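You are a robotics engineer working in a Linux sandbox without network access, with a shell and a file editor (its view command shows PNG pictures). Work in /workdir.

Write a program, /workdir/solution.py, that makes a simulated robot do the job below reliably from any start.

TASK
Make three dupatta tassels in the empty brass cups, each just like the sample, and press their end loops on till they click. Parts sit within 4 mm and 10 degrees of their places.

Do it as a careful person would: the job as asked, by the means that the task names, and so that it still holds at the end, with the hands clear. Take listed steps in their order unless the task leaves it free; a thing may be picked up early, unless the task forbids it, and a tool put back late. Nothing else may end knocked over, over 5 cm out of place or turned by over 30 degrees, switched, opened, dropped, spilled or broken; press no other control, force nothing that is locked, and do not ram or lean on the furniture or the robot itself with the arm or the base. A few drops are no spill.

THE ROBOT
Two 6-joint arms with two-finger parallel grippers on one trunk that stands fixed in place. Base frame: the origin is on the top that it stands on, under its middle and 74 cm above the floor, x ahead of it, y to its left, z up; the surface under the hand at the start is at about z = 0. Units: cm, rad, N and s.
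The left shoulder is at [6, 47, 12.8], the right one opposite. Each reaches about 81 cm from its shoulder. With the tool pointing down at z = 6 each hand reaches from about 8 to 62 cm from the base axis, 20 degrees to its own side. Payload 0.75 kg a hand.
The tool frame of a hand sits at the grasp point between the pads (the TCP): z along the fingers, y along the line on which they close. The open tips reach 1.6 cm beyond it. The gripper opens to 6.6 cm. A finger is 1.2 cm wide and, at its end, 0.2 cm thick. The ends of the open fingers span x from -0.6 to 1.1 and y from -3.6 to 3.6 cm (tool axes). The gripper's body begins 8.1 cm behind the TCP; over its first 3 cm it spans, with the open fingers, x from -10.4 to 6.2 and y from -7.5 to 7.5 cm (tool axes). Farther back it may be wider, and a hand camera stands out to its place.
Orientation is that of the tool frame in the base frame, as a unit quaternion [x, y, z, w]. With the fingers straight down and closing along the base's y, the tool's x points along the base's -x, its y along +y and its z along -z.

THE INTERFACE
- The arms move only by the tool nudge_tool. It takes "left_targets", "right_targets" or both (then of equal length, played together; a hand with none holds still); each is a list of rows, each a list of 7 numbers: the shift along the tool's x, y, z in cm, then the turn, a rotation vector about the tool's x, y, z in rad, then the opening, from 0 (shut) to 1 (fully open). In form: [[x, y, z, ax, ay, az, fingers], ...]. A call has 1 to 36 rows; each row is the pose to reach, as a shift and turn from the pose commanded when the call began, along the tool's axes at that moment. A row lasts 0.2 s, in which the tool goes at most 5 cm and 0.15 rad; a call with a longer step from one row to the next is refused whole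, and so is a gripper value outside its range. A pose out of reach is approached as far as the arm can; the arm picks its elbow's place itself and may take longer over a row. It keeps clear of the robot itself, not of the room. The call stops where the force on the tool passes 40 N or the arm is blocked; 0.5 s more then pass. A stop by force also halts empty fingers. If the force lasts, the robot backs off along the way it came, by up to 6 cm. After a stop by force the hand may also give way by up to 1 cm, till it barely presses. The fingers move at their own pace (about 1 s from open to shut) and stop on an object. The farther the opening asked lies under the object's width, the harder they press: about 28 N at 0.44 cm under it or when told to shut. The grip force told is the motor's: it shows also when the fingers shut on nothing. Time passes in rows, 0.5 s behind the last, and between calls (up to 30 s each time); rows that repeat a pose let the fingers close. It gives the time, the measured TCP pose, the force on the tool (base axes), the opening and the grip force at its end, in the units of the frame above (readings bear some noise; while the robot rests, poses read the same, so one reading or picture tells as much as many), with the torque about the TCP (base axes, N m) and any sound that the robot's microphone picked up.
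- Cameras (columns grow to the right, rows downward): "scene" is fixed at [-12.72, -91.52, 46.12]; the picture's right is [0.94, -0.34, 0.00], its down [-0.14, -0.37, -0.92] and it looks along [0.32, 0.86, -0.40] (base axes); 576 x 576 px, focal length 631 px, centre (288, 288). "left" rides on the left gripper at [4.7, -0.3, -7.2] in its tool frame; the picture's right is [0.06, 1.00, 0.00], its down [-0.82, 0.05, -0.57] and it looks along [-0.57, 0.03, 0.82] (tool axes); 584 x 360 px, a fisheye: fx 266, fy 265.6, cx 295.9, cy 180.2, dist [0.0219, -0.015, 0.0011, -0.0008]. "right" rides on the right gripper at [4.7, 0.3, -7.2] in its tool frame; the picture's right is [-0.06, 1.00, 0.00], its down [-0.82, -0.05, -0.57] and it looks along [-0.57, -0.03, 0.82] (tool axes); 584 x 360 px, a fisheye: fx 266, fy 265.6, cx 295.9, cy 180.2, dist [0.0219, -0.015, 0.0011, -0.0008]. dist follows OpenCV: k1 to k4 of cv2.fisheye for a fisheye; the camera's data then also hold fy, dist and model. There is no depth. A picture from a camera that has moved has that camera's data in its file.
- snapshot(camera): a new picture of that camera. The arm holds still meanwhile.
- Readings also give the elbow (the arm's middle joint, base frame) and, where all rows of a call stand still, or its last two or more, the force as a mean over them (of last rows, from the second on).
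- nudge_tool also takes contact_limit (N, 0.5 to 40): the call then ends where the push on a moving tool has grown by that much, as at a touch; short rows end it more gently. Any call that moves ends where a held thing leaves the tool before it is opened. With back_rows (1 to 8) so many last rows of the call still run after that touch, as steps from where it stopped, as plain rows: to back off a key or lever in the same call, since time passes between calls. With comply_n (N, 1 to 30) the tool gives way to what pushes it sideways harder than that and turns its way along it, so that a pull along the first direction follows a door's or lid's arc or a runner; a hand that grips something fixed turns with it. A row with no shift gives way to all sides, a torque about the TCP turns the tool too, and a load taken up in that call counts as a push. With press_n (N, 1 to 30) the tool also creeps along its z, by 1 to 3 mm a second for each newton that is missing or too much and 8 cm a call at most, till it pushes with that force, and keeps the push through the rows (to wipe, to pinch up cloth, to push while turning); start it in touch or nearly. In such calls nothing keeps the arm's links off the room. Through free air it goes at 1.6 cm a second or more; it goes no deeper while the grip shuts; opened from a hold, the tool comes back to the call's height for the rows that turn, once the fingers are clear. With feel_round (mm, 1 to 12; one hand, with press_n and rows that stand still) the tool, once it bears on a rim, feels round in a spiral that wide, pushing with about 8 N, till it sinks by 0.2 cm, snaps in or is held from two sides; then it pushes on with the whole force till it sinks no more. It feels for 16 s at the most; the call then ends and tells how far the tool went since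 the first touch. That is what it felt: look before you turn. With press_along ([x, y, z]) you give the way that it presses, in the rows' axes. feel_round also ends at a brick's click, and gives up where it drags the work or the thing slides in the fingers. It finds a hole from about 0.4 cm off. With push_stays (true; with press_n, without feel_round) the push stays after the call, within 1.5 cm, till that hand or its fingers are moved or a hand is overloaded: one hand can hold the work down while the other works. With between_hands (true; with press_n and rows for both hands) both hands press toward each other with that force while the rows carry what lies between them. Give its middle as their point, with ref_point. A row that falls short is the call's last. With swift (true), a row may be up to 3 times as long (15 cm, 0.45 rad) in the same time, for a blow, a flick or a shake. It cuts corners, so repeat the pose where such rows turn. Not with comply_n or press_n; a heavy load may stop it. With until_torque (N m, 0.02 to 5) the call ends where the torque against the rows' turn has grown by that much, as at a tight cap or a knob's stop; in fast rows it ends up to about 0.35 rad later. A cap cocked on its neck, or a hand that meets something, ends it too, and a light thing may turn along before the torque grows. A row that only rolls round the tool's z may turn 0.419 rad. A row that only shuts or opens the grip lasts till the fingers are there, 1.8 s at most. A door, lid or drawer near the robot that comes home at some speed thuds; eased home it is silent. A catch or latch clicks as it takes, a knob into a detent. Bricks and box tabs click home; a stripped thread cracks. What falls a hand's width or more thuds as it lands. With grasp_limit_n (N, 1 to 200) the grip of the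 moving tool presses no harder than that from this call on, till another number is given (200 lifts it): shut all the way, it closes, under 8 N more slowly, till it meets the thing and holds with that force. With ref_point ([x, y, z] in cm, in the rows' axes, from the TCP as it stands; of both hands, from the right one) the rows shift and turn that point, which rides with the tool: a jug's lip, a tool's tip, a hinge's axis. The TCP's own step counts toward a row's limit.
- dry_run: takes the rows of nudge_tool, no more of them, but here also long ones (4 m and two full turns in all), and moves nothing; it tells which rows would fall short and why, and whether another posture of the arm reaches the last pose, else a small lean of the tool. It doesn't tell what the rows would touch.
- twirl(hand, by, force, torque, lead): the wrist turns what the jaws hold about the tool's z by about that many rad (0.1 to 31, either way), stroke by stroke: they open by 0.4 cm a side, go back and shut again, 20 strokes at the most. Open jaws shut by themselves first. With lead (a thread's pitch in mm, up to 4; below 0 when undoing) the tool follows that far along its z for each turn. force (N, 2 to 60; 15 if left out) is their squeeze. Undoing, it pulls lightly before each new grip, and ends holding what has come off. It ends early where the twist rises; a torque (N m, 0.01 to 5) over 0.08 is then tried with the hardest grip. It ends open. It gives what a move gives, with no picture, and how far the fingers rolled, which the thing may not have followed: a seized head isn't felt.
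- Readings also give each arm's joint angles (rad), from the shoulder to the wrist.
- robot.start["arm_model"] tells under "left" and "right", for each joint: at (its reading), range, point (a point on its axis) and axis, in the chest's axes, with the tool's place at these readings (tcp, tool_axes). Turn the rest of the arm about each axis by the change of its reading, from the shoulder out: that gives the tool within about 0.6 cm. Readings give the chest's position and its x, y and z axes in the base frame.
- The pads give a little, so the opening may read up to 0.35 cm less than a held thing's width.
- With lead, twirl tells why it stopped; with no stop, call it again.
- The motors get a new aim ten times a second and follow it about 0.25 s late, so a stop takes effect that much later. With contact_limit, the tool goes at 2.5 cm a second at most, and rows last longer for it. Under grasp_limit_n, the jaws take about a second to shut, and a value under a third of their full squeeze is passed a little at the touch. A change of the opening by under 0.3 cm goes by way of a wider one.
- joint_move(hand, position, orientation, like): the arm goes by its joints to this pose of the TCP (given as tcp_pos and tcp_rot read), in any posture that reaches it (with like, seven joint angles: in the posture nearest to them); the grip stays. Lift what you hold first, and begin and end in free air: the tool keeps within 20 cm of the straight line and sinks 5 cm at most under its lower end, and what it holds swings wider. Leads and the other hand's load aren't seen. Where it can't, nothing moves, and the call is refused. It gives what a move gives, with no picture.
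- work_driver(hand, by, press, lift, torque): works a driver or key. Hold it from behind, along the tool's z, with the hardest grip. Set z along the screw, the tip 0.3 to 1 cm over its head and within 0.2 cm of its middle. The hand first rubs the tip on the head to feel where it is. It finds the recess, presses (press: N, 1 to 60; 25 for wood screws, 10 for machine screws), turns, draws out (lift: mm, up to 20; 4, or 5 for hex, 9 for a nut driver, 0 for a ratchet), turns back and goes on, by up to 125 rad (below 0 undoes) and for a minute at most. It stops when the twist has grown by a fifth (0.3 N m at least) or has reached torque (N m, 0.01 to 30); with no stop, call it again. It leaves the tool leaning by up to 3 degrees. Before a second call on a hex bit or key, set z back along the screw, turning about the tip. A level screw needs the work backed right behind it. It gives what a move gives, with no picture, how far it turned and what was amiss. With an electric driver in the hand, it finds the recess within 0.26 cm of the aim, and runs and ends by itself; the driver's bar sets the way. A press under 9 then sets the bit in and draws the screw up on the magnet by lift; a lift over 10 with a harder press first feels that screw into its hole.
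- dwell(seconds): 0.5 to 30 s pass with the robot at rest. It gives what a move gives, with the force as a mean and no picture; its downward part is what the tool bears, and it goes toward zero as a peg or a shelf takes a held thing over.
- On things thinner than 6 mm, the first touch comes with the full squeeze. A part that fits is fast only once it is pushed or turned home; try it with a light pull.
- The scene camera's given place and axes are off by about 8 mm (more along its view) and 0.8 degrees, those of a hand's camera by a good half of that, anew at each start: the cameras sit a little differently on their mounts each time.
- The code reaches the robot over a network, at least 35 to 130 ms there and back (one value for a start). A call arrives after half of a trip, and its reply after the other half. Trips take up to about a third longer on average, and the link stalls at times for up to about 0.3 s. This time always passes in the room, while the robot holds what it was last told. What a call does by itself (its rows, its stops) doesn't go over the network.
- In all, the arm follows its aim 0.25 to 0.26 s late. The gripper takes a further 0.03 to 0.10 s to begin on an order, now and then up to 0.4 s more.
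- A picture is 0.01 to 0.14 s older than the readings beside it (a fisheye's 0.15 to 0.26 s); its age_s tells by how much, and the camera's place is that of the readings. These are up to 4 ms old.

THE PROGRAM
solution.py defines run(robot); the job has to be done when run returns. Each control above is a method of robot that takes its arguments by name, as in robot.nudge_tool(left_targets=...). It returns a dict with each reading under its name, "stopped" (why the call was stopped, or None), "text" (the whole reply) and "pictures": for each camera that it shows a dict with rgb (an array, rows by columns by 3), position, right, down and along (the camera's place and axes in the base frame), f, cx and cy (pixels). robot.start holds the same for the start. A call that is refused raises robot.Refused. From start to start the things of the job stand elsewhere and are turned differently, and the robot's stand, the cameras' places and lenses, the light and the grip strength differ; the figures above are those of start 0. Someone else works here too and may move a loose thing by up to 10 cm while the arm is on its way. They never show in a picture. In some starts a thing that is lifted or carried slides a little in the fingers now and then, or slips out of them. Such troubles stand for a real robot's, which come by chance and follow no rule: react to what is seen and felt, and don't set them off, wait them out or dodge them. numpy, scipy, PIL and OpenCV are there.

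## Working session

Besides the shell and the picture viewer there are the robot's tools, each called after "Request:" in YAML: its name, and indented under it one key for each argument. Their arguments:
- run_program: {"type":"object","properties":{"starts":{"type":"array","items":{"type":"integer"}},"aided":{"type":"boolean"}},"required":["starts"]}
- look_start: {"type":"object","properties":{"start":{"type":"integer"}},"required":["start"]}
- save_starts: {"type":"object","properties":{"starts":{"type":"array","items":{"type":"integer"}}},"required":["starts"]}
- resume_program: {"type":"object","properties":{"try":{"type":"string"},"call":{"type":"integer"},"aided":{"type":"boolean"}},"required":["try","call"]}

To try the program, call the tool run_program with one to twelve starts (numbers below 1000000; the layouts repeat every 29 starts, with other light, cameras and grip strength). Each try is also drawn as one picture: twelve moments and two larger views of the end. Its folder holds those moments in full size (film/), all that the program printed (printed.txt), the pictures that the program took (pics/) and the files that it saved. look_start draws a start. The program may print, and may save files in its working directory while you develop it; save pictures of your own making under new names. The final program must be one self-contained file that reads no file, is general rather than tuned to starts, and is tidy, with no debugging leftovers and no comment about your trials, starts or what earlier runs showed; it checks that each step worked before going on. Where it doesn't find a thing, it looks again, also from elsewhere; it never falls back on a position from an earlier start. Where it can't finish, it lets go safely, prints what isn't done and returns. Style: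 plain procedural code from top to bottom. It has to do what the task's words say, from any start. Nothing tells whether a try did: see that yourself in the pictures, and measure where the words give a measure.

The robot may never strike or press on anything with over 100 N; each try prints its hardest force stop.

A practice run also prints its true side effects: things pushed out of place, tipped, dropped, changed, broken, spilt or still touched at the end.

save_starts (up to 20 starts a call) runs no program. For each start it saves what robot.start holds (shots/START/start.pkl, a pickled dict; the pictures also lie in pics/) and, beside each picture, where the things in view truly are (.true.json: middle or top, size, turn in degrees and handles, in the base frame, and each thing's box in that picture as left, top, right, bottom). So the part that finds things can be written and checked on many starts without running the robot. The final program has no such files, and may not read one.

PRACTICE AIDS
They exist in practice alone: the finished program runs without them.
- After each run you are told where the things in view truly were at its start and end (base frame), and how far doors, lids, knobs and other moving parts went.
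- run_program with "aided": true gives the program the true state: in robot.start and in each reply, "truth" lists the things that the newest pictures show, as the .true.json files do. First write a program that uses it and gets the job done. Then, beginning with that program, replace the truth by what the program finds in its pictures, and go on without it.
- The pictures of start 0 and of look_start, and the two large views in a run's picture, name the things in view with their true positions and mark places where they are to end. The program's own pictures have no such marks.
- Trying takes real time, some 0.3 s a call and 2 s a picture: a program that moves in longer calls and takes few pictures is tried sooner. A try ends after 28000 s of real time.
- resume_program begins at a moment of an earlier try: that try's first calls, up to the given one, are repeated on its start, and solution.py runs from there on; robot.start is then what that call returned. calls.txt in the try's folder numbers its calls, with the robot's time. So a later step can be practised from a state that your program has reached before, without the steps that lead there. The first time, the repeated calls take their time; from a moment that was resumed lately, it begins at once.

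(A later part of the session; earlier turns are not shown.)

```bash
cd /workdir; cat src/c_vision.py src/d_map.py
```

```text
# ---------------------------------------------------------------- pictures

def bend(lens, angle):
    k = lens["dist"]
    square = angle * angle
    return 1 + square * (k[0] + square * (k[1] + square * (k[2] + square * k[3])))


def project(lens, points):
    """Pixels of points given in the camera's frame."""
    radius = np.hypot(points[..., 0], points[..., 1]) + 1e-9
    angle = np.arctan2(radius, points[..., 2])
    scale = angle * bend(lens, angle) / radius
    return np.stack([lens["cx"] + lens["f"] * scale * points[..., 0],
                     lens["cy"] + lens["fy"] * scale * points[..., 1]], -1)


def rays(lens, pixels):
    """Directions of pixels in the camera's frame."""
    x, y = (pixels[..., 0] - lens["cx"]) / lens["f"], (pixels[..., 1] - lens["cy"]) / lens["fy"]
    radius = angle = np.hypot(x, y) + 1e-9
    for _ in range(5):
        angle = radius / bend(lens, angle)
    return np.stack([np.sin(angle) * x / radius, np.sin(angle) * y / radius, np.cos(angle)], -1)


def sample(image, pixels):
    grid = pixels.reshape(-1, pixels.shape[-2], 2).astype(np.float32)
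    values = cv2.remap(image, grid, None, cv2.INTER_LINEAR, borderMode=cv2.BORDER_REPLICATE)
    return values.reshape(pixels.shape[:-1] + image.shape[2:])


def place_view(view):
    """Work out where the camera stood, by the calibration as it is now."""
    offset, mount = ARM[view["hand"]]["mount"]
    position, tool, view["joint axes"], view["joint points"] = chain(view["hand"], view["q"] + view["noise"])
    view["tcp"], view["tool"], view["eye"], view["axes"] = position, tool, position + tool @ offset, tool @ mount


def snap(hand):
    """Take a picture with a hand's camera."""
    arm = ARM[hand]
    picture = WORLD["robot"].snapshot(camera=hand)["pictures"][hand]
    view = {"hand": hand, "lens": arm["lens"], "rgb": np.asarray(picture["rgb"]), "q": arm["q"],
            "noise": np.zeros(6), "width": arm["width"], "sights": []}
    place_view(view)
    return view


def local(view, points):
    return (points - view["eye"]) @ view["axes"]


def pixels_of(view, points):
    return project(view["lens"], local(view, points))


def on_plane(view, pixels, height):
    """Where the rays of pixels meet a level plane."""
    direction = rays(view["lens"], pixels) @ view["axes"].T
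    reach = (height - view["eye"][2]) / np.minimum(direction[..., 2], -1e-3)
    return view["eye"] + direction * reach[..., None]


def table_colour(views):
    """The table's colour: the commonest bright, warm tint in the upper part of the pictures."""
    rgb = np.vstack([view["rgb"][4:120:3, 90:-90:3].reshape(-1, 3) for view in views]) + 1.0
    tint = np.log(rgb[:, [0, 2]] / rgb[:, [1]])
    keep = (rgb[:, 1] > 70) & (rgb.max(1) < 250) & (tint[:, 0] - tint[:, 1] > 0.1)
    middle = np.median(tint[keep], 0)
    for _ in range(3):
        middle = np.median(tint[keep & (length(tint - middle) < 0.07)], 0)
    return np.exp([middle[0], 0, middle[1]]).astype(np.float32)


def colours(view):
    """The picture with the table's colour as (1, 1, 1)."""
    if WORLD.get("shown") is not view:
        image = view["rgb"].astype(np.float32) / ARM[view["hand"]]["table colour"]
        coarse = image[::4, ::4].reshape(-1, 3) + 1
        table = coarse[(np.ptp(np.log(coarse), axis=1) < 0.07) & (coarse[:, 1] > 75), 1]
        WORLD["shown"], WORLD["colours"] = view, image / np.float32(np.median(table) if len(table) > 300 else 170)
    return WORLD["colours"]


def in_sight(view, pixels, margin=3):
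    height, width = view["rgb"].shape[:2]
    x, y = pixels[..., 0], pixels[..., 1]
    inside = (x > margin) & (x < width - 1 - margin) & (y > margin) & (y < height - 1 - margin)
    return inside & (np.hypot(x - view["lens"]["cx"], y - view["lens"]["cy"]) < 280)


def behind_fingers(view, pixels, grow=2):
    """Which pixels the hand's own fingers cover."""
    if WORLD.get("masked") is not view:
        offset, mount = ARM[view["hand"]]["mount"]
        mask = np.zeros(view["rgb"].shape[:2], np.uint8)
        for side in (-1, 1):
            corners = FINGERTIP + [0, view["width"] / 2, 0]
            corners[0] += 2.2 * (corners[0] - corners[1])
            corners[3] += 2.0 * (corners[3] - corners[2])
            edge = np.vstack([np.linspace(corners[k], corners[k + 1], 8) for k in range(3)]) * [1, side, 1]
            outline = project(view["lens"], (edge - offset) @ mount)
            far = 300 + 400 * side
            outline = np.vstack([[far, outline[0, 1]], outline, [outline[-1, 0], 500], [far, 500]])
            cv2.fillPoly(mask, [np.round(outline).astype(np.int32)], 1)
        WORLD["masked"], WORLD["finger gap"] = view, cv2.distanceTransform(1 - mask, cv2.DIST_L2, 3)
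    return sample(WORLD["finger gap"], pixels) <= grow


def steepness(image, pixels, normals, reach):
    """Offsets along each normal, and how steeply the image falls there; in colour, how fast it changes."""
    steps = np.arange(-reach - 2, reach + 2.01, 0.25)
    profiles = sample(image, pixels[:, None] + steps[:, None] * normals[:, None])
    fall = -4 * ndimage.gaussian_filter1d(profiles, 3.2, axis=1, order=1)
    return steps, length(fall) if fall.ndim == 3 else fall


def find_edges(image, pixels, normals, reach):
    """Along each normal, the offset of the steepest edge, and its fall a pixel."""
    steps, fall = steepness(image, pixels, normals, reach)
    best = fall[:, 8:-8].argmax(1) + 8
    a, b, c = (fall[np.arange(len(best)), best + k] for k in (-1, 0, 1))
    peak = (b >= a) & (b >= c)
    return steps[best] + 0.25 * np.clip(0.5 * (a - c) / np.minimum(a - 2 * b + c, -1e-9), -1, 1), b * peak


def best_shift(image, pixels, normals, reach):
    """The shift of a whole outline, in pixels, that lays it best onto edges."""
    steps, fall = steepness(image, pixels, normals, reach)
    fall = ndimage.maximum_filter1d(np.sqrt(np.maximum(fall, 0)), 5, axis=1)
    shifts = np.mgrid[-int(reach):int(reach) + 1, -int(reach):int(reach) + 1].reshape(2, -1).T
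    shifts = shifts[length(shifts) <= reach]
    columns = np.round(4 * (shifts @ normals.T - steps[0])).astype(int)
    return shifts[fall[np.arange(len(pixels)), columns].sum(1).argmax()]


def edge_step(rates, offsets, weights, scale, stiffness):
    """Robust least squares step that brings an outline onto its edges, and the misses left."""
    step = np.zeros(rates.shape[1])
    for spread in (3 * scale, 2 * scale, scale, scale):
        w = weights / (1 + ((offsets - rates @ step) / spread) ** 2) ** 2
        step = np.linalg.solve(rates.T @ (rates * w[:, None]) + stiffness, rates.T @ (w * offsets))
    return step, offsets - rates @ step


def pixel_rates(lens, points, normals):
    """How fast outline points move along their normals when they shift in the camera's frame."""
    moved = project(lens, points[:, None] + 1e-3 * np.eye(3)) - project(lens, points)[:, None]
    return np.einsum("nkj,nj->nk", moved, normals) * 1e3


def calibrate_mount(hand, views):
    """Find where the camera truly sits from the outline of the open fingertips."""
    arm = ARM[hand]
    lens, (offset, mount) = arm["lens"], arm["mount"]
    bright = -np.sort([view["rgb"][..., 0] for view in views], 0)[-3].astype(np.float32)
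    points, along = [], []
    for side in (-1, 1):
        corners = (FINGERTIP + [0, np.mean([view["width"] for view in views]) / 2, 0]) * [1, side, 1]
        for k, count in enumerate((10, 8, 12)):
            points.append(corners[k] + (corners[k + 1] - corners[k]) * np.linspace(0.15, 0.85, count)[:, None])
            along.append(np.tile((corners[k + 1] - corners[k]) * side, (count, 1)))
    points, along = (np.vstack(points) - offset) @ mount, np.vstack(along) @ mount
    tangent = unit(project(lens, points + 0.01 * along) - project(lens, points))
    normals = np.c_[-tangent[:, 1], tangent[:, 0]]
    shifts = np.mgrid[-1.2:1.21:0.08, -1.6:1.61:0.08, -2.1:2.11:0.3].reshape(3, -1).T
    pixels, smooth = project(lens, points + shifts[:, None]), cv2.GaussianBlur(bright, (0, 0), 1.5)
    shift = shifts[(sample(smooth, pixels - 3 * normals) - sample(smooth, pixels + 3 * normals)).sum(1).argmax()]
    roll, middle = 0.0, unit(points.mean(0))
    for reach in (4, 3, 2, 2):
        moved = points @ turn(middle * roll).T + shift
        offsets, falls = find_edges(bright, project(lens, moved), normals, reach)
        rates = pixel_rates(lens, moved, normals)
        rates = np.c_[rates, (rates * np.cross(middle, moved)).sum(1)]
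        step, misses = edge_step(rates, offsets, 1.0 * (falls > 6), 0.6, np.diag([1, 1, 1, 100]))
        shift, roll = shift + step[:3], roll + step[3]
    if np.mean((abs(misses) < 1) & (falls > 6)) < 0.7:
        raise Trouble(f"the {hand} camera does not show its fingertips")
    mount = mount @ turn(-middle * roll)
    arm["mount"] = (offset - mount @ shift, mount)


def silhouette(lens, profile, foot, axis, count=40):
    """Points on the outline of a round, convex thing, their pixels and outward normals."""
    across = unit(np.cross(axis, foot + 1e-3))
    angle = np.arange(48)[:, None] * np.pi / 24
    ring = 1.0012 * (np.cos(angle) * across + np.sin(angle) * np.cross(axis, across))
    points = (foot + profile[:, 1, None, None] * axis + profile[:, 0, None, None] * ring).reshape(-1, 3)
    hull = cv2.convexHull(project(lens, points).astype(np.float32), returnPoints=False).ravel()
    points = points[np.r_[hull, hull[0]]]
    run = np.r_[0, np.cumsum(length(np.diff(project(lens, points), axis=0)))]
    spots = (np.arange(count) + np.array([[0.5], [0.25], [0.75]])) * run[-1] / count
    points = np.stack([np.interp(spots, run, points[:, k]) for k in range(3)], -1)
    pixels, before, after = project(lens, points)
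    normals = unit((after - before)[:, ::-1] * [1, -1])
    return points[0], pixels, normals * np.sign((normals * (pixels - pixels.mean(0))).sum())


def tinted(view, kind):
    """The picture in the form that brings out a thing's outline. A pearl may be lighter or darker than the ground."""
    if kind == "pearl":
        return np.sqrt(colours(view) + 0.03) @ np.float32([[2.4, 0, 0], [-2.4, -2.1, 0.6], [0, 2.1, 0]])
    return colours(view) @ np.float32(TINT[kind])


def middle_of(kind):
    return SHAPE[kind][-1, 1] / 2


def fit_outline(view, kind, foot, axis=UP, reach=4.0, hidden=-1.0, lean=1e-4):
    """Fit a thing's outline near where it is expected. Gives a sight: its middle in the camera's frame.

    The thing is covered up to the height `hidden`, and its axis may be off by about the angle `lean`."""
    lens, image, profile, lift = view["lens"], tinted(view, kind), SHAPE[kind], middle_of(kind)
    middle, axis = local(view, foot + lift * axis), axis @ view["axes"]
    skipped = UNSEEN.get(kind, (99, 99))
    for span in (None, 3.5, 2.5, 2.0, 1.5):
        count = 80 if length(middle) < 13 else 40
        points, pixels, normals = silhouette(lens, profile, middle - lift * axis, axis, count)
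        height = (points - middle) @ axis + lift
        shown = in_sight(view, pixels) & (height > hidden) & ((height < skipped[0]) | (height > skipped[1]))
        shown &= ~behind_fingers(view, pixels, 1)
        if shown.sum() < 12:
            return None
        if span is None:
            shift = best_shift(image, pixels[shown], normals[shown], reach)
            middle = rays(lens, project(lens, middle) + shift) * length(middle)
            continue
        offsets, falls = find_edges(image, pixels, normals, span)
        weights = shown * np.clip(falls / max(np.median(falls[shown]), 0.01), 0, 1) ** 2
        rates, ray = pixel_rates(lens, points, normals), unit(middle)
        size = profile[:, 0].max() * lens["f"] / length(middle)
        stiffness = np.diag([1e-2] * 3 + [lean ** -2] * 3)
        stiffness[:3, :3] += np.outer(ray, ray) * (40 / length(middle)) ** 2
        step, misses = edge_step(np.c_[rates, np.cross(points - middle, rates)], offsets, weights,
                                 0.5 + 0.015 * size, stiffness)
        middle, axis = middle + step[:3], turn(step[3:]) @ axis
    good = shown & (abs(misses) < 0.7 + 0.6 * (kind == "pearl") + 0.02 * size) & (falls > 0.012)
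    grasp = rates[good].T @ rates[good] * 2 / len(good) / (0.25 + 0.004 * size) ** 2
    spread = np.linalg.inv(grasp + 1e-3 * np.eye(3)) + np.outer(ray, ray) * (0.4 * length(middle) / size) ** 2
    inside = sample(colours(view), pixels[shown] - 0.3 * size * normals[shown])
    return {"kind": kind, "middle": middle, "lift": lift, "axis": axis, "size": size, "pixels": pixels,
            "normals": normals, "weight": np.linalg.cholesky(np.linalg.inv(spread)).T,
            "match": good.sum() / shown.sum(), "shown": shown.mean(), "tints": np.median(tints(inside), 1)}


def seen_at(view, sight):
    """Foot of a sighted thing by the picture alone."""
    return view["eye"] + view["axes"] @ sight["middle"] - UP * sight["lift"]


def ground_at(view, sight, height):
    """Foot of a sighted thing, if it stands at that height."""
    return on_plane(view, project(view["lens"], sight["middle"]), height + sight["lift"]) - UP * sight["lift"]


def size_error(view, sight, height):
    """By how much a sighted thing looks too large to stand at that height, as a logarithm."""
    middle = ground_at(view, sight, height) + UP * sight["lift"]
    return np.log(length(middle - view["eye"]) / length(sight["middle"]))


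def tints(rgb):
    """Redness, blueness and brightness as logarithms; all are 0 on the table."""
    log = np.log(np.maximum(rgb, 0) + 0.03)
    return log[..., 0] - log[..., 1], log[..., 2] - log[..., 1], log[..., 1]


def grounds(rgb):
    """Which colours are the table's and which the tray's."""
    red, blue, bright = tints(rgb)
    return (abs(red) < 0.08) & (abs(blue) < 0.14), (red < -0.06) & (red > -0.35) & (blue > 0.14) & (bright < -0.15)


def blobs(view, mask, height):
    """Patches of a mask as (place on a level plane, width in cm)."""
    count, labels, stats, centres = cv2.connectedComponentsWithStats(mask.astype(np.uint8))
    found = []
    for k in range(1, count):
        if stats[k, 4] >= 14 and in_sight(view, centres[k]):
            place = on_plane(view, centres[k], height)
            distance = length(place - view["eye"])
            if distance < 62 and view["eye"][2] - height > 0.3 * distance:
                found.append((place, 2 * np.sqrt(stats[k, 4] / np.pi) * distance / view["lens"]["f"]))
    return found


def spot_parts(view):
    """Sights of all small parts that stand on the table or the tray."""
    image = colours(view)
    red, blue, bright = tints(cv2.GaussianBlur(image, (0, 0), 0.8))
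    gold = (blue < -0.25) & (red < 0.3)
    masks = [(("bead",), (red < -0.42) & (blue < 0.4) & (bright > -1.4)), (("cap", "loop"), gold)]
    masks += [(("pearl",), (blue > 0.06) & (abs(red + 0.06) < 0.13) & (bright + blue > least)) for least in (-0.05, 0.2)]
    sights = []
    for kinds, mask in masks:
        mask = cv2.morphologyEx(mask.astype(np.uint8), cv2.MORPH_CLOSE, np.ones((3, 3), np.uint8))
< truncated lines 299-324 >
... 0.6 * pixels + 0.4 * pixels.mean(0)))[2], 40)
    if sight["kind"] == "cap" and sight["bright"] > -0.2:
        spare = fit_outline(view, "spare", foot - UP * 0.3)
        if spare and spare["match"] >= sight["match"]:
            return {**sight, **spare}
    return sight


def fit_rim(view, foot):
    """Sight of an empty cup near a place, by its bright rim round the dark hollow; or None."""
    shifts = np.mgrid[-0.8:0.81:0.04, -0.8:0.81:0.04, :1].reshape(3, -1).T
    ring = np.array([level(angle) for angle in np.arange(36) * np.pi / 18])
    top = np.r_[foot[:2], CUP_RIM - 0.05]
    rim = top + np.array([1.25, 1.55, 1.85])[:, None, None] * ring
    pixels = pixels_of(view, rim)
    covered = ndimage.maximum_filter1d(tints(sample(colours(view), pixels))[0].max(0), 3, mode="wrap") > 0.45
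    shown = (in_sight(view, pixels, 6) & ~behind_fingers(view, pixels, 6)).all(0) & ~covered
    if shown.sum() < 12:
        return None
    gold = np.sqrt(np.clip(colours(view) @ np.float32([0, 1.5, -1]), 0, 1))
    inner, middle, outer = sample(gold, pixels_of(view, rim[:, None, shown] + shifts[:, None]))
    score = (middle - 0.6 * inner - 0.4 * outer).mean(1)
    if score.max() < 0.09:
        return None
    best = np.maximum(score - score.max() + 0.02, 0)
    middle = local(view, top + best @ shifts / best.sum())
    weight = (np.eye(3) - 0.99 * np.outer(unit(middle), unit(middle))) * view["lens"]["f"] / (0.6 * length(middle))
    return {"kind": "cup", "middle": middle, "lift": top[2] - CUP_FLOOR, "weight": weight, "match": score.max()}


def ring_heading(view, foot):
    """The heading of the plane in which the ring of a standing loop lies."""
    middle = foot + RING_HEIGHT * UP
    scale = view["lens"]["f"] / length(middle - view["eye"])
    patch = pixels_of(view, middle) + scale * np.mgrid[-0.8:0.81:0.06, -0.8:0.81:0.06].reshape(2, -1).T
    _, edge, normals = silhouette(view["lens"], SHAPE["loop"], local(view, foot), UP @ view["axes"])
    patch = patch[np.einsum("nkj,kj->nk", patch[:, None] - edge, normals).max(1) > 0.05 * scale]
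    gold = np.clip(-2 * tints(sample(colours(view), patch))[1], 0, 1) - 0.5
    headings, angle = np.radians(np.arange(0, 180, 2)), np.radians(np.arange(0, 360, 10))[:, None]
    scores = []
    for heading in headings:
        ring = pixels_of(view, middle + RING_RADIUS * (np.cos(angle) * UP + np.sin(angle) * level(heading)))
        scores.append(gold @ np.clip(0.5 + (RING_WIRE - length(patch[:, None] - ring).min(1) / scale) / 0.08, 0, 1))
    return headings[np.argmax(scores)]


def find_tip(view, guess, top):
    """Where a standing tassel's pin ends, near a guess; or None. The pin is bare from the height `top` up."""
    end_height = guess[2] + 0.1
    across = unit(np.cross(guess - view["eye"], UP))
    sides, heights = np.arange(-1.2, 1.21, 0.025), np.arange(max(top, guess[2] - 3), end_height + 1.2, 0.05)
    pixels = pixels_of(view, guess * [1, 1, 0] + sides[:, None] * across + heights[:, None, None] * UP)
    strip = ndimage.uniform_filter1d(sample(tinted(view, "cap"), pixels), 7, axis=1)
    ridge = strip - np.maximum(np.roll(strip, 12, 1), np.roll(strip, -12, 1))
    ridge[~in_sight(view, pixels)] = 0
    rows, best = np.arange(len(heights)), (0, None)
    for lean in np.arange(-0.1, 0.101, 0.01):
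        columns = np.arange(22, len(sides) - 22) + np.round(lean * (heights - end_height) / 0.025).astype(int)[:, None]
        scores = np.cumsum(np.clip(ridge[rows[:, None], columns], 0, 0.25) - 0.05, 0)
        end, k = np.unravel_index(scores.argmax(), scores.shape)
        if scores[end, k] > best[0]:
            best = (scores[end, k], end, columns[:, k])
    if best[0] < 0.5 or best[1] < 6:
        return None
    _, end, columns = best
    near = rows[max(end - 24, 0):end - 2]
    window = np.maximum(ridge[near[:, None], columns[near, None] + np.arange(-8, 9)], 0).sum(0) + 1e-6
    side = sides[columns[end]] + 0.025 * (window ** 2 @ np.arange(-8, 9)) / (window ** 2).sum()
    fall = -ndimage.gaussian_filter1d(strip[rows, columns], 2.0, order=1)
    end += fall[end - 6:end + 7].argmax() - 6
    tip = guess * [1, 1, 0] + side * across + heights[end] * UP
    return np.r_[on_plane(view, pixels_of(view, tip), end_height)[:2], guess[2]]


# ---------------------------------------------------------------- map and calibration

def new_mark(kind, foot, floor=None):
    """A thing on the map; its floor is the height it is known to stand at."""
    MARKS.append({"kind": kind, "foot": np.array(foot, float), "floor": floor, "there": True})
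    return MARKS[-1]


def adjust(rounds=2):
    """Fit both arms' errors, the readings' noise and the things' places to all sights."""
    views = [view for view in VIEWS if any("mark" in sight for sight in view["sights"])]
    marks = list({id(s["mark"]): s["mark"] for view in views for s in view["sights"] if "mark" in s}.values())
    size = len(ERROR_SPREAD)
    first_mark = 2 * size + 6 * len(views)
    column = {id(mark): first_mark + 3 * k for k, mark in enumerate(marks)}
    for _ in range(rounds):
        values, rows, columns, misses = [], [], [], []
        for k, view in enumerate(views):
            place_view(view)
            sights = [sight for sight in view["sights"] if "mark" in sight]
            points = np.array([s["mark"]["foot"] + UP * s["lift"] for s in sights])
            weight = np.array([s["weight"] for s in sights])
            miss = np.einsum("nij,nj->ni", weight, np.array([s["middle"] for s in sights]) - local(view, points))
            trust = 1 / np.sqrt(1 + (miss ** 2).sum(1) / 12)
            for sight, value in zip(sights, length(miss)):
                sight["miss"] = value
            spins = np.vstack([np.eye(3)[:2], view["joint axes"], view["tool"].T])
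            hubs = np.vstack([view["joint points"][[0, 0]], view["joint points"], [view["tcp"]] * 3])
            swing = np.cross(spins, points[:, None] - hubs)
            plain, own = np.tile(np.eye(3), (len(sights), 1, 1)), np.tile(view["tool"].T, (len(sights), 1, 1))
            rates = np.concatenate([-plain, -swing[:, :8], -own, -swing[:, 8:], -swing[:, 2:8], plain], 1)
            rates = np.einsum("nij,nkj->nik", weight @ view["axes"].T * trust[:, None, None], rates)
            shared = np.r_[HANDS.index(view["hand"]) * size + np.arange(size), 2 * size + 6 * k + np.arange(6)]
            where = np.array([np.r_[shared, column[id(s["mark"])] + np.arange(3)] for s in sights])
            rows.append(np.repeat(sum(map(len, misses)) + np.arange(miss.size), where.shape[1]))
            columns.append(np.repeat(where, 3, 0).ravel())
            values.append(rates.ravel())
            misses.append((miss * trust[:, None]).ravel())
        firmness = [ERROR_SPREAD ** -2] * 2 + [JOINT_NOISE ** -2] * len(views)
        pull = [-ARM[hand]["errors"] for hand in HANDS] + [-view["noise"] for view in views]
        for mark in marks:
            drop = 0.0 if mark["floor"] is None else mark["floor"] - mark["foot"][2]
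            firmness.append([1e-2, 1e-2, 1e-2 if mark["floor"] is None else 1 / (0.02 ** 2 + (drop / 3) ** 2)])
            pull.append(UP * drop)
        firmness, pull, misses = np.concatenate(firmness), np.concatenate(pull), np.concatenate(misses)
        rates = sparse.csr_matrix((np.concatenate(values), (np.concatenate(rows), np.concatenate(columns))),
                                  (len(misses), len(pull)))
        step = splu((rates.T @ rates + sparse.diags(firmness)).tocsc()).solve(rates.T @ misses + firmness * pull)
        for k, hand in enumerate(HANDS):
            ARM[hand]["errors"] = ARM[hand]["errors"] + step[k * size:(k + 1) * size]
        for k, view in enumerate(views):
            view["noise"] = view["noise"] + step[2 * size + 6 * k:][:6]
        for mark in marks:
            mark["foot"] = mark["foot"] + step[column[id(mark)]:][:3]
    for view in VIEWS:
        place_view(view)


def gather(views, gate):
    """Group sights of one kind that lie within the gate of each other into marks."""
    MARKS.clear()
    loose = [(view, sight, ground_at(view, sight, sight["floor"])) for view in views for sight in view["sights"]]
    for _, sight, _ in loose:
        sight.pop("mark", None)
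    while loose:
        places = np.array([place[:2] for _, _, place in loose])
        kinds = np.array([sight["kind"] for _, sight, _ in loose])
        gaps = length(places[:, None] - places) + 99 * (kinds[:, None] != kinds)
        seed = np.maximum(1 - (gaps / gate) ** 2, 0).sum(1).argmax()
        group = {}
        for k in np.argsort(gaps[seed]):
            if gaps[seed, k] < gate:
                group.setdefault(id(loose[k][0]), k)
        if len(group) < 2:
            break
        members = [loose[k] for k in group.values()]
        floor = np.median([sight["floor"] for _, sight, _ in members] + [members[0][1]["floor"]] * (1 - len(group) % 2))
        foot = np.r_[np.mean([place[:2] for _, _, place in members], 0), floor]
        if all(length(mark["foot"] - foot) > 1.6 for mark in MARKS):
            mark = new_mark(str(kinds[seed]), foot, floor)
            mark["count"] = len(members)
            for _, sight, _ in members:
                sight["mark"] = mark
        loose = [item for k, item in enumerate(loose) if k not in group.values()]


def mosaic(views, height):
    """A level plane as the views agree on it: their median colour in each cell."""
    size = TABLE[1] - TABLE[0]
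    coarse = np.mgrid[:size[0], :size[1], :1].reshape(3, *size).transpose(1, 2, 0) + np.r_[TABLE[0] + 0.5, height]
    layers = np.empty((*size * CELLS, 3, len(views)), np.uint8)
    for k, view in enumerate(views):
        pixels = pixels_of(view, coarse).astype(np.float32)
        clear = in_sight(view, pixels) & ~behind_fingers(view, pixels, 5) & (length(coarse - view["eye"]) < 58)
        layer = np.clip(128 * sample(colours(view), cv2.resize(pixels, None, fx=CELLS, fy=CELLS)), 0, 254)
        layer[cv2.resize(clear.astype(np.uint8), None, fx=CELLS, fy=CELLS) == 0] = 255
        layers[..., k] = layer
    layers.sort(kind="stable")
    count = (layers[..., :1, :] < 255).sum(-1, keepdims=True, dtype=np.int16)
    middle = np.take_along_axis(layers, (count - 1) // 2, -1)[..., 0]
    return np.where(count[..., 0] > 0, middle / np.float32(128), np.float32(1))


def cell_place(cell, height):
    return np.r_[TABLE[0] + (np.array(cell) + 0.5) / CELLS, height]


def ring_mean(image, inner, outer):
    """Mean of a mosaic over a ring round each cell."""
    reach = int(outer * CELLS) + 1
    radius = np.hypot(*np.mgrid[-reach:reach + 1, -reach:reach + 1]) / CELLS
    kernel = ((radius >= inner) & (radius <= outer)).astype(np.float32)
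    return cv2.filter2D(image, -1, kernel / kernel.sum())


def row_of_three(score, spacing, height):
    """The three evenly spaced places in a line whose lowest score is highest, and that score."""
    best = (-np.inf, None)
    for heading in np.radians(np.arange(0, 180, 1.5)):
        step = spacing * level(heading)
        row = score
        for side in (-1, 1):
            move = np.c_[np.eye(2), side * CELLS * step[1::-1]]
            row = np.minimum(row, cv2.warpAffine(score, move, score.shape[::-1]))
        if row.max() > best[0]:
            middle = cell_place(np.unravel_index(row.argmax(), row.shape), height)
            best = (row.max(), [middle - step, middle, middle + step])
    return best


def sight_mark(views, mark):
    """Tie the mark of a cup or a tassel to all views that show it well."""
    for view in views:
        distance = length(mark["foot"] - view["eye"])
        if mark["kind"] == "cup":
            sight = distance < 40 and view["eye"][2] - CUP_RIM > 0.5 * distance and fit_rim(view, mark["foot"])
        else:
            sight = distance < 45 and fit_outline(view, "tassel", mark["foot"], reach=3 + 130 / distance, hidden=2.2)
        if sight and (mark["kind"] == "cup" or sight["match"] > 0.55):
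            view["sights"].append({**sight, "mark": mark})


def find_cups(views):
    """Feet of the three empty cups."""
    image = mosaic(views, CUP_RIM)
    gold = 1.5 * image[..., 1] - image[..., 2]
    rim = ring_mean(gold, 1.35, 1.7)
    score, feet = row_of_three(np.minimum(rim - ring_mean(gold, 0, 1.0), rim - ring_mean(gold, 2.1, 2.6)),
                               CUP_SPACING, CUP_FLOOR)
    if score < 0.05:
        raise Trouble("the three empty cups were not found")
    return feet


def red_columns(views):
    """How much each cell looks like a standing tassel."""
    scores = []
    for height in (4.0, 7.0):
        red = np.clip(tints(mosaic(views, height))[0], 0, 0.7)
        scores.append(ring_mean(red, 0, 0.7) - 0.7 * ring_mean(red, 2.2, 3.2))
    return np.minimum(*scores)


def find_sample(views, red):
    """Foot of the sample: the tassel that has a large bead on it."""
    teal = np.clip(-tints(mosaic(views, SEAT["bead"] + middle_of("bead")))[0], 0, 0.7)
    score = np.minimum(red, ring_mean(teal, 0, 0.8))
    return cell_place(np.unravel_index(score.argmax(), score.shape), CUP_FLOOR)


def disc(radius):
    return cv2.getStructuringElement(cv2.MORPH_ELLIPSE, (2 * round(radius * CELLS) + 1,) * 2)


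def patches(mask, radius):
    """Outlines of the patches of a mosaic's mask that hold a disc of that radius."""
    mask = cv2.morphologyEx(mask.astype(np.uint8), cv2.MORPH_OPEN, disc(radius))
    return cv2.findContours(mask, cv2.RETR_EXTERNAL, cv2.CHAIN_APPROX_SIMPLE)[0]


def map_clutter(views):
    """For each of a few heights, how far each cell is from clutter that high: tray rim, small things, basket."""
    image = mosaic(views, 1.0)
    red, blue, bright = tints(image)
    rim, small, basket = np.zeros((3, *red.shape), np.uint8)
    cv2.drawContours(small, patches((abs(red + 0.05) > 0.3) | (blue < -0.25) | (bright < -1.0), 0.5), -1, 1, -1)
    for mark in MARKS:
        if mark["there"] and mark["kind"] in LAYERS[1:]:
            cv2.circle(small, np.round((mark["foot"][:2] - TABLE[0]) * CELLS).astype(int)[::-1].tolist(), 9, 0, -1)
    for tray in sorted(patches(grounds(image)[1], 1.0), key=cv2.contourArea)[-1:]:
        WORLD["tray"] = cv2.boxPoints(cv2.minAreaRect(tray))
        cv2.polylines(rim, [np.round(WORLD["tray"]).astype(np.int32)], True, 1, 2)
    red, blue, bright = tints(cv2.GaussianBlur(image, (0, 0), 2))
    wicker = cv2.morphologyEx((red - blue > 0.13).astype(np.uint8), cv2.MORPH_CLOSE, disc(1.0))
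    pieces = [piece for piece in patches(wicker, 1.0) if cv2.arcLength(piece, True) > 70 * CELLS]
    for piece in pieces:
        cv2.fillConvexPoly(basket, cv2.convexHull(piece), 1)
    masks = {1.3: rim, 2.8: small, 9.5: cv2.dilate(basket, disc(1.0)), 16.5: cv2.erode(basket, disc(2.5))}
    return {top: cv2.distanceTransform(1 - mask, cv2.DIST_L2, 5) / CELLS for top, mask in masks.items()}


def on_tray(place):
    cell = (place[:2] - TABLE[0]) * CELLS
    return "tray" in WORLD and cv2.pointPolygonTest(WORLD["tray"], cell[::-1].tolist(), False) > 0
```

```bash
cd /workdir; sed -n 290,328p src/c_vision.py; cat src/e_plan.py src/f_survey.py
```

```text
    """Sights of all small parts that stand on the table or the tray."""
    image = colours(view)
    red, blue, bright = tints(cv2.GaussianBlur(image, (0, 0), 0.8))
    gold = (blue < -0.25) & (red < 0.3)
    masks = [(("bead",), (red < -0.42) & (blue < 0.4) & (bright > -1.4)), (("cap", "loop"), gold)]
    masks += [(("pearl",), (blue > 0.06) & (abs(red + 0.06) < 0.13) & (bright + blue > least)) for least in (-0.05, 0.2)]
    sights = []
    for kinds, mask in masks:
        mask = cv2.morphologyEx(mask.astype(np.uint8), cv2.MORPH_CLOSE, np.ones((3, 3), np.uint8))
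        for place, width in blobs(view, mask, 1.0):
            for kind in kinds:
                if 0.55 < width / (2 * SHAPE[kind][:, 0].max()) < (1.7 if kind == "loop" else 1.3):
                    foot = on_plane(view, pixels_of(view, place), 0.2 + middle_of(kind) + 0.25 * (kind == "loop"))
                    foot[2] = 0.2
                    sight = check_part(view, fit_outline(view, kind, foot, reach=2.5 + 60 / length(place - view["eye"])))
                    if sight and all(length(unit(sight["middle"]) - unit(other["middle"])) * length(sight["middle"]) > 1
                                     for other in sights):
                        sights.append(sight)
    return sights


def check_part(view, sight):
    """Keep a sight only if outline, size and surroundings are those of a part standing free."""
    if not sight or sight["shown"] < 0.6 or sight["match"] < 0.6:
        return None
    foot = ground_at(view, sight, 0.2)
    if abs(size_error(view, sight, 0.2)) > 0.1 + 1.0 / sight["size"]:
        return None
    image, pixels = colours(view), sight["pixels"]
    around = pixels + sight["normals"] * (3 + 0.25 * sight["size"])
    table, tray = grounds(sample(image, around)[in_sight(view, around, 0) & ~behind_fingers(view, around)])
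    if len(table) < 12 or np.mean(table | tray) < 0.5:
        return None
    sight["floor"] = TRAY_FLOOR * (tray.sum() > table.sum())
    sight["bright"] = np.percentile(tints(sample(image, 0.6 * pixels + 0.4 * pixels.mean(0)))[2], 40)
    if sight["kind"] == "cap" and sight["bright"] > -0.2:
        spare = fit_outline(view, "spare", foot - UP * 0.3)
        if spare and spare["match"] >= sight["match"]:
            return {**sight, **spare}
# ---------------------------------------------------------------- keeping clear

def cylinders(kind, foot):
    """A thing as upright cylinders: x, y, radius, top."""
    if kind == "tassel":
        return [[*foot[:2], 1.25, foot[2] + SHAPE[kind][-1, 1]], [*foot[:2], 0.3, foot[2] + PIN_TIP]]
    return [[*foot[:2], SHAPE[kind][:, 0].max() + 0.1 * (kind == "loop"), foot[2] + TALL[kind]]]


def obstacles(around=None):
    """All slender things on the map, but for those at one place."""
    things = list(WORLD["fixtures"])
    for mark in MARKS:
        if mark["there"] and (around is None or length(mark["foot"][:2] - around[:2]) > 1):
            things += cylinders(mark["kind"], mark["foot"])
    return np.array(things)


def gaps_to(things, centres):
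    """How far points are from the nearest obstacle."""
    cells = np.clip(((centres[..., :2] - TABLE[0]) * CELLS).astype(int), 0, (TABLE[1] - TABLE[0]) * CELLS - 1)
    apart = [length(centres[..., None, :2] - things[:, :2]) - things[:, 2]]
    apart += [distance[cells[..., :1], cells[..., 1:]] for distance in WORLD["clutter"].values()]
    apart, above = np.concatenate(apart, -1), centres[..., 2:] - np.r_[things[:, 3], list(WORLD["clutter"])]
    return np.where(above > 0, np.hypot(np.maximum(apart, 0), above), apart).min(-1)


def clearance(poses, width, things, load=None):
    """For each pose, how near the hand and its load come to an obstacle."""
    finger = FINGER_BALLS + [0, width / 2, 0, 0]
    balls = [finger, finger * [1, -1, 1, 1], HAND_BALLS]
    if load:
        heights = np.arange(0.6, min(TALL[load["kind"]], 7), 1.2)[:, None]
        balls.append(np.c_[load["foot"] + heights * load["axis"], 0 * heights + 1.4])
    balls = np.vstack(balls)
    centres = np.array([position + balls[:, :3] @ axes.T for position, axes in poses])
    return (gaps_to(things, centres) - balls[:, 3]).min(1)


def raised(hand, q, height):
    """Joint angles of the same attitude higher up, drawn in toward the base where the reach ends."""
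    position, axes = chain(hand, q)[:2]
    if position[2] < height:
        for back in range(0, 30, 3):
            above = solve(hand, np.r_[position[:2], height] - back * level(bearing(hand, position)[0]), axes, q)
            if above is not None and above[2] > 0.6:
                return [above]
    return []


def travel(hand, position, axes):
    """Bring the hand to a pose by the shortest of a few ways that keeps clear of everything."""
    arm, things = ARM[hand], obstacles()
    goal = solve(hand, position, axes)
    if goal is None:
        raise Trouble(f"the {hand} hand cannot reach {np.round(position, 1)}")
    middle = solve(hand, *post(hand, np.degrees(arm["q"][0] + goal[0]) / 2, 32, 28, 0, 15))
    ways = []
    for first in (0, 14, 21, 27):
        for last in (0, 14, 21, 27):
            for between in ([], [middle])[:1 + (first == last)]:
                stops = [arm["q"], *raised(hand, arm["q"], first), *between, *raised(hand, goal, last), goal]
                poses = [chain(hand, q)[:2] for q in joint_path(hand, stops, 2.0)]
                gaps = clearance(poses, arm["width"], things, arm["load"])
                ends = np.minimum(np.arange(len(gaps)), np.arange(len(gaps))[::-1])
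                wanted = np.minimum(1.0 + 0.5 * ends, 3.0)
                low = np.maximum(min(8, position[2], poses[0][0][2]) - np.array([p[2] for p, _ in poses]), 0)
                ways.append((20 * (np.maximum(wanted - gaps, 0) ** 2 + low ** 2).sum() + len(gaps), gaps.min(), stops))
    cost, gap, stops = min(ways, key=lambda way: way[0])
    note("travel", hand, round(cost), round(gap, 1), len(stops))
    drive(hand, joint_path(hand, stops, 3.5))


def held(kind, tilt):
    """How a part sits in the fingers: its foot and axis in the tool frame."""
    height, tips, _ = HOLD[kind]
    axis = np.array([-np.sin(tilt), 0, -np.cos(tilt)])
    x = 0.35 + 0.7 * np.sin(tilt) * (kind == "cap")
    z = FINGERTIP[1, 2] - (height - tips - (FINGERTIP[1, 0] - x) * np.sin(tilt)) / np.cos(tilt)
    return {"kind": kind, "tilt": tilt, "foot": np.array([x, 0, z]) - height * axis, "axis": axis}


def carrying(load, foot, heading):
    """The tool's pose that stands its load upright with the foot at a place."""
    axes = attitude(heading, load["tilt"])
    axes = turn(np.cross(axes @ load["axis"], UP)) @ axes
    return foot - axes @ load["foot"], axes


def stand_off(position, axes):
    """A pose drawn back from a grasp, from which the camera shows the part."""
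    return position + 4 * UP - 5 * axes[:, 2], axes


def opening(kind):
    return HOLD[kind][2] + 1.3


def stance(hand, load, foot, rise, things, heading):
    """How well a hand can hold a load at a place and draw it up by `rise`: (merit, room, heading), or None."""
    position, axes = carrying(load, foot, heading)
    swivel = abs(wrap(heading - bearing(hand, foot)[0]))
    ends, q = [position + rise * UP, stand_off(position, axes)[0]], None
    for place in ends + [position]:
        q = solve(hand, place, axes, q)
        if q is None or q[2] < 0.45 or q[4] < 0.3 or swivel > 2:
            return None
    poses = [(position + t * (end - position), axes) for end in ends for t in (0, 0.12, 0.25, 0.5, 0.75, 1)]
    room = clearance(poses, opening(load["kind"]), things).min()
    return min(room, 1.2) + 0.05 * min(room, 3) - 0.25 * swivel, room, heading


def rise_over(kind):
    """How far above its seat a part is held before it is set on."""
    return 4.0 if kind == "tassel" else CUP_FLOOR + PIN_TIP + 2.5 - SEAT[kind]


def nearby(foot, extra=()):
    """The obstacles that a hand at a place could meet."""
    things = np.vstack([obstacles(foot), *extra])
    gaps = length(things[:, :2] - foot[:2])
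    return things[gaps <= max(gaps.min(), 28)]


def best_stances(kind, foot, rise, extra=()):
    """For each hand and tilt that can hold a part at a place, the best stance."""
    things, found = nearby(foot, extra), {}
    for hand in HANDS:
        for tilt in TILTS:
            for swivel in SWIVELS:
                merit = found.get((hand, tilt), (-np.inf,))[0]
                if merit < 1.3 - 0.25 * abs(swivel):
                    option = stance(hand, held(kind, tilt), foot, rise, things, bearing(hand, foot)[0] + swivel)
                    if option and option[0] > merit:
                        found[hand, tilt] = option
    return found


def turning_stances(mark, foot, angle, ways):
    """Like best_stances for both ends of a move that turns a loop by an angle, give or take half a turn."""
    takes, gives, here, there = {}, {}, nearby(mark["foot"]), nearby(foot)
    for hand, tilt in ways:
        load, pairs = held("loop", tilt), []
        for heading in bearing(hand, foot)[0] + SWIVELS[:9]:
            give = stance(hand, load, foot, rise_over("loop"), there, heading)
            for half in (0, np.pi) if give else ():
                pairs.append((stance(hand, load, mark["foot"], 3.5, here, heading - angle + half), give))
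        pairs = [pair for pair in pairs if pair[0]]
        if pairs:
            takes[hand, tilt], gives[hand, tilt] = max(pairs, key=lambda pair: pair[0][0] + pair[1][0])
    return takes, gives


def best_way(takes, gives):
    """Of the hands and tilts that suit both ends of a move, the best, as (merit, room, hand, tilt)."""
    ways = [(takes[way][0] + gives[way][0] - 1.2 * abs(way[1] - 0.3), min(takes[way][1], gives[way][1]), *way)
            for way in takes if way in gives]
    return max(ways, default=(-9, -9, None, None))


# ---------------------------------------------------------------- survey

def look_around(hand):
    views = []
    for spot in LOOKOUTS[hand] + [HOME]:
        drive(hand, joint_path(hand, [ARM[hand]["q"], solve(hand, *post(hand, *spot))], 4.0))
        if len(views) < len(LOOKOUTS[hand]):
            views.append(snap(hand))
    return views


def survey():
    """Look the table over with both hands, calibrate them and map everything."""
    for hand in HANDS:
        slide(hand, *post(hand, *HOME), pace=3.0)
        renew_order(hand)
    for hand in HANDS:
        views = look_around(hand)
        VIEWS.extend(views)
        calibrate_mount(hand, views)
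        ARM[hand]["table colour"] = table_colour(views)
    for gates in ((4, 3, 2, 1.2), (1.2, 0.8)):
        for view in VIEWS:
            place_view(view)
            view["sights"] = spot_parts(view)
        for gate in gates:
            gather(VIEWS, gate)
            adjust(3)
    cups, red = find_cups(VIEWS), red_columns(VIEWS)
    rack, sample_foot = row_of_three(red, RACK_SPACING, RACK_FLOOR)[1], find_sample(VIEWS, red)
    for foot in cups:
        STACKS.append({"cup": new_mark("cup", foot, CUP_FLOOR), "parts": []})
        sight_mark(VIEWS, STACKS[-1]["cup"])
    for foot in rack:
        sight_mark(VIEWS, new_mark("tassel", foot, RACK_FLOOR))
    adjust(3)
    cups = [stack["cup"]["foot"] for stack in STACKS]
    along = unit(cups[2] - cups[0])
    WORLD["row"] = np.arctan2(along[1], along[0])
    block = [[*(cups[1] + t * along)[:2], 3.3, BLOCK_TOP] for t in np.linspace(-8.5, 8.5, 9)]
    block += [[*(cups[1] + t * along)[:2], 1.5, 1.2] for t in (-12, 12)]
    for mark in MARKS:
        if mark["kind"] in LAYERS[1:] and min(length(mark["foot"][:2] - c[:2]) - c[2] for c in block) < 0:
            mark["there"] = False
    for kind in LAYERS[1:]:
        for mark in [mark for mark in MARKS if mark["kind"] == kind and mark["there"]][3:]:
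            mark["there"] = False
    WORLD["fixtures"] = block + TRUNK + [[*place[:2], 2.9, 2.8] for place in np.linspace(rack[0], rack[2], 5)]
    WORLD["fixtures"] += [[sample_foot[0] + x, sample_foot[1] + y, radius, top] for x, y, radius, top in SAMPLE]
    WORLD["clutter"], WORLD["lost at"] = map_clutter(VIEWS), cups[1]
```

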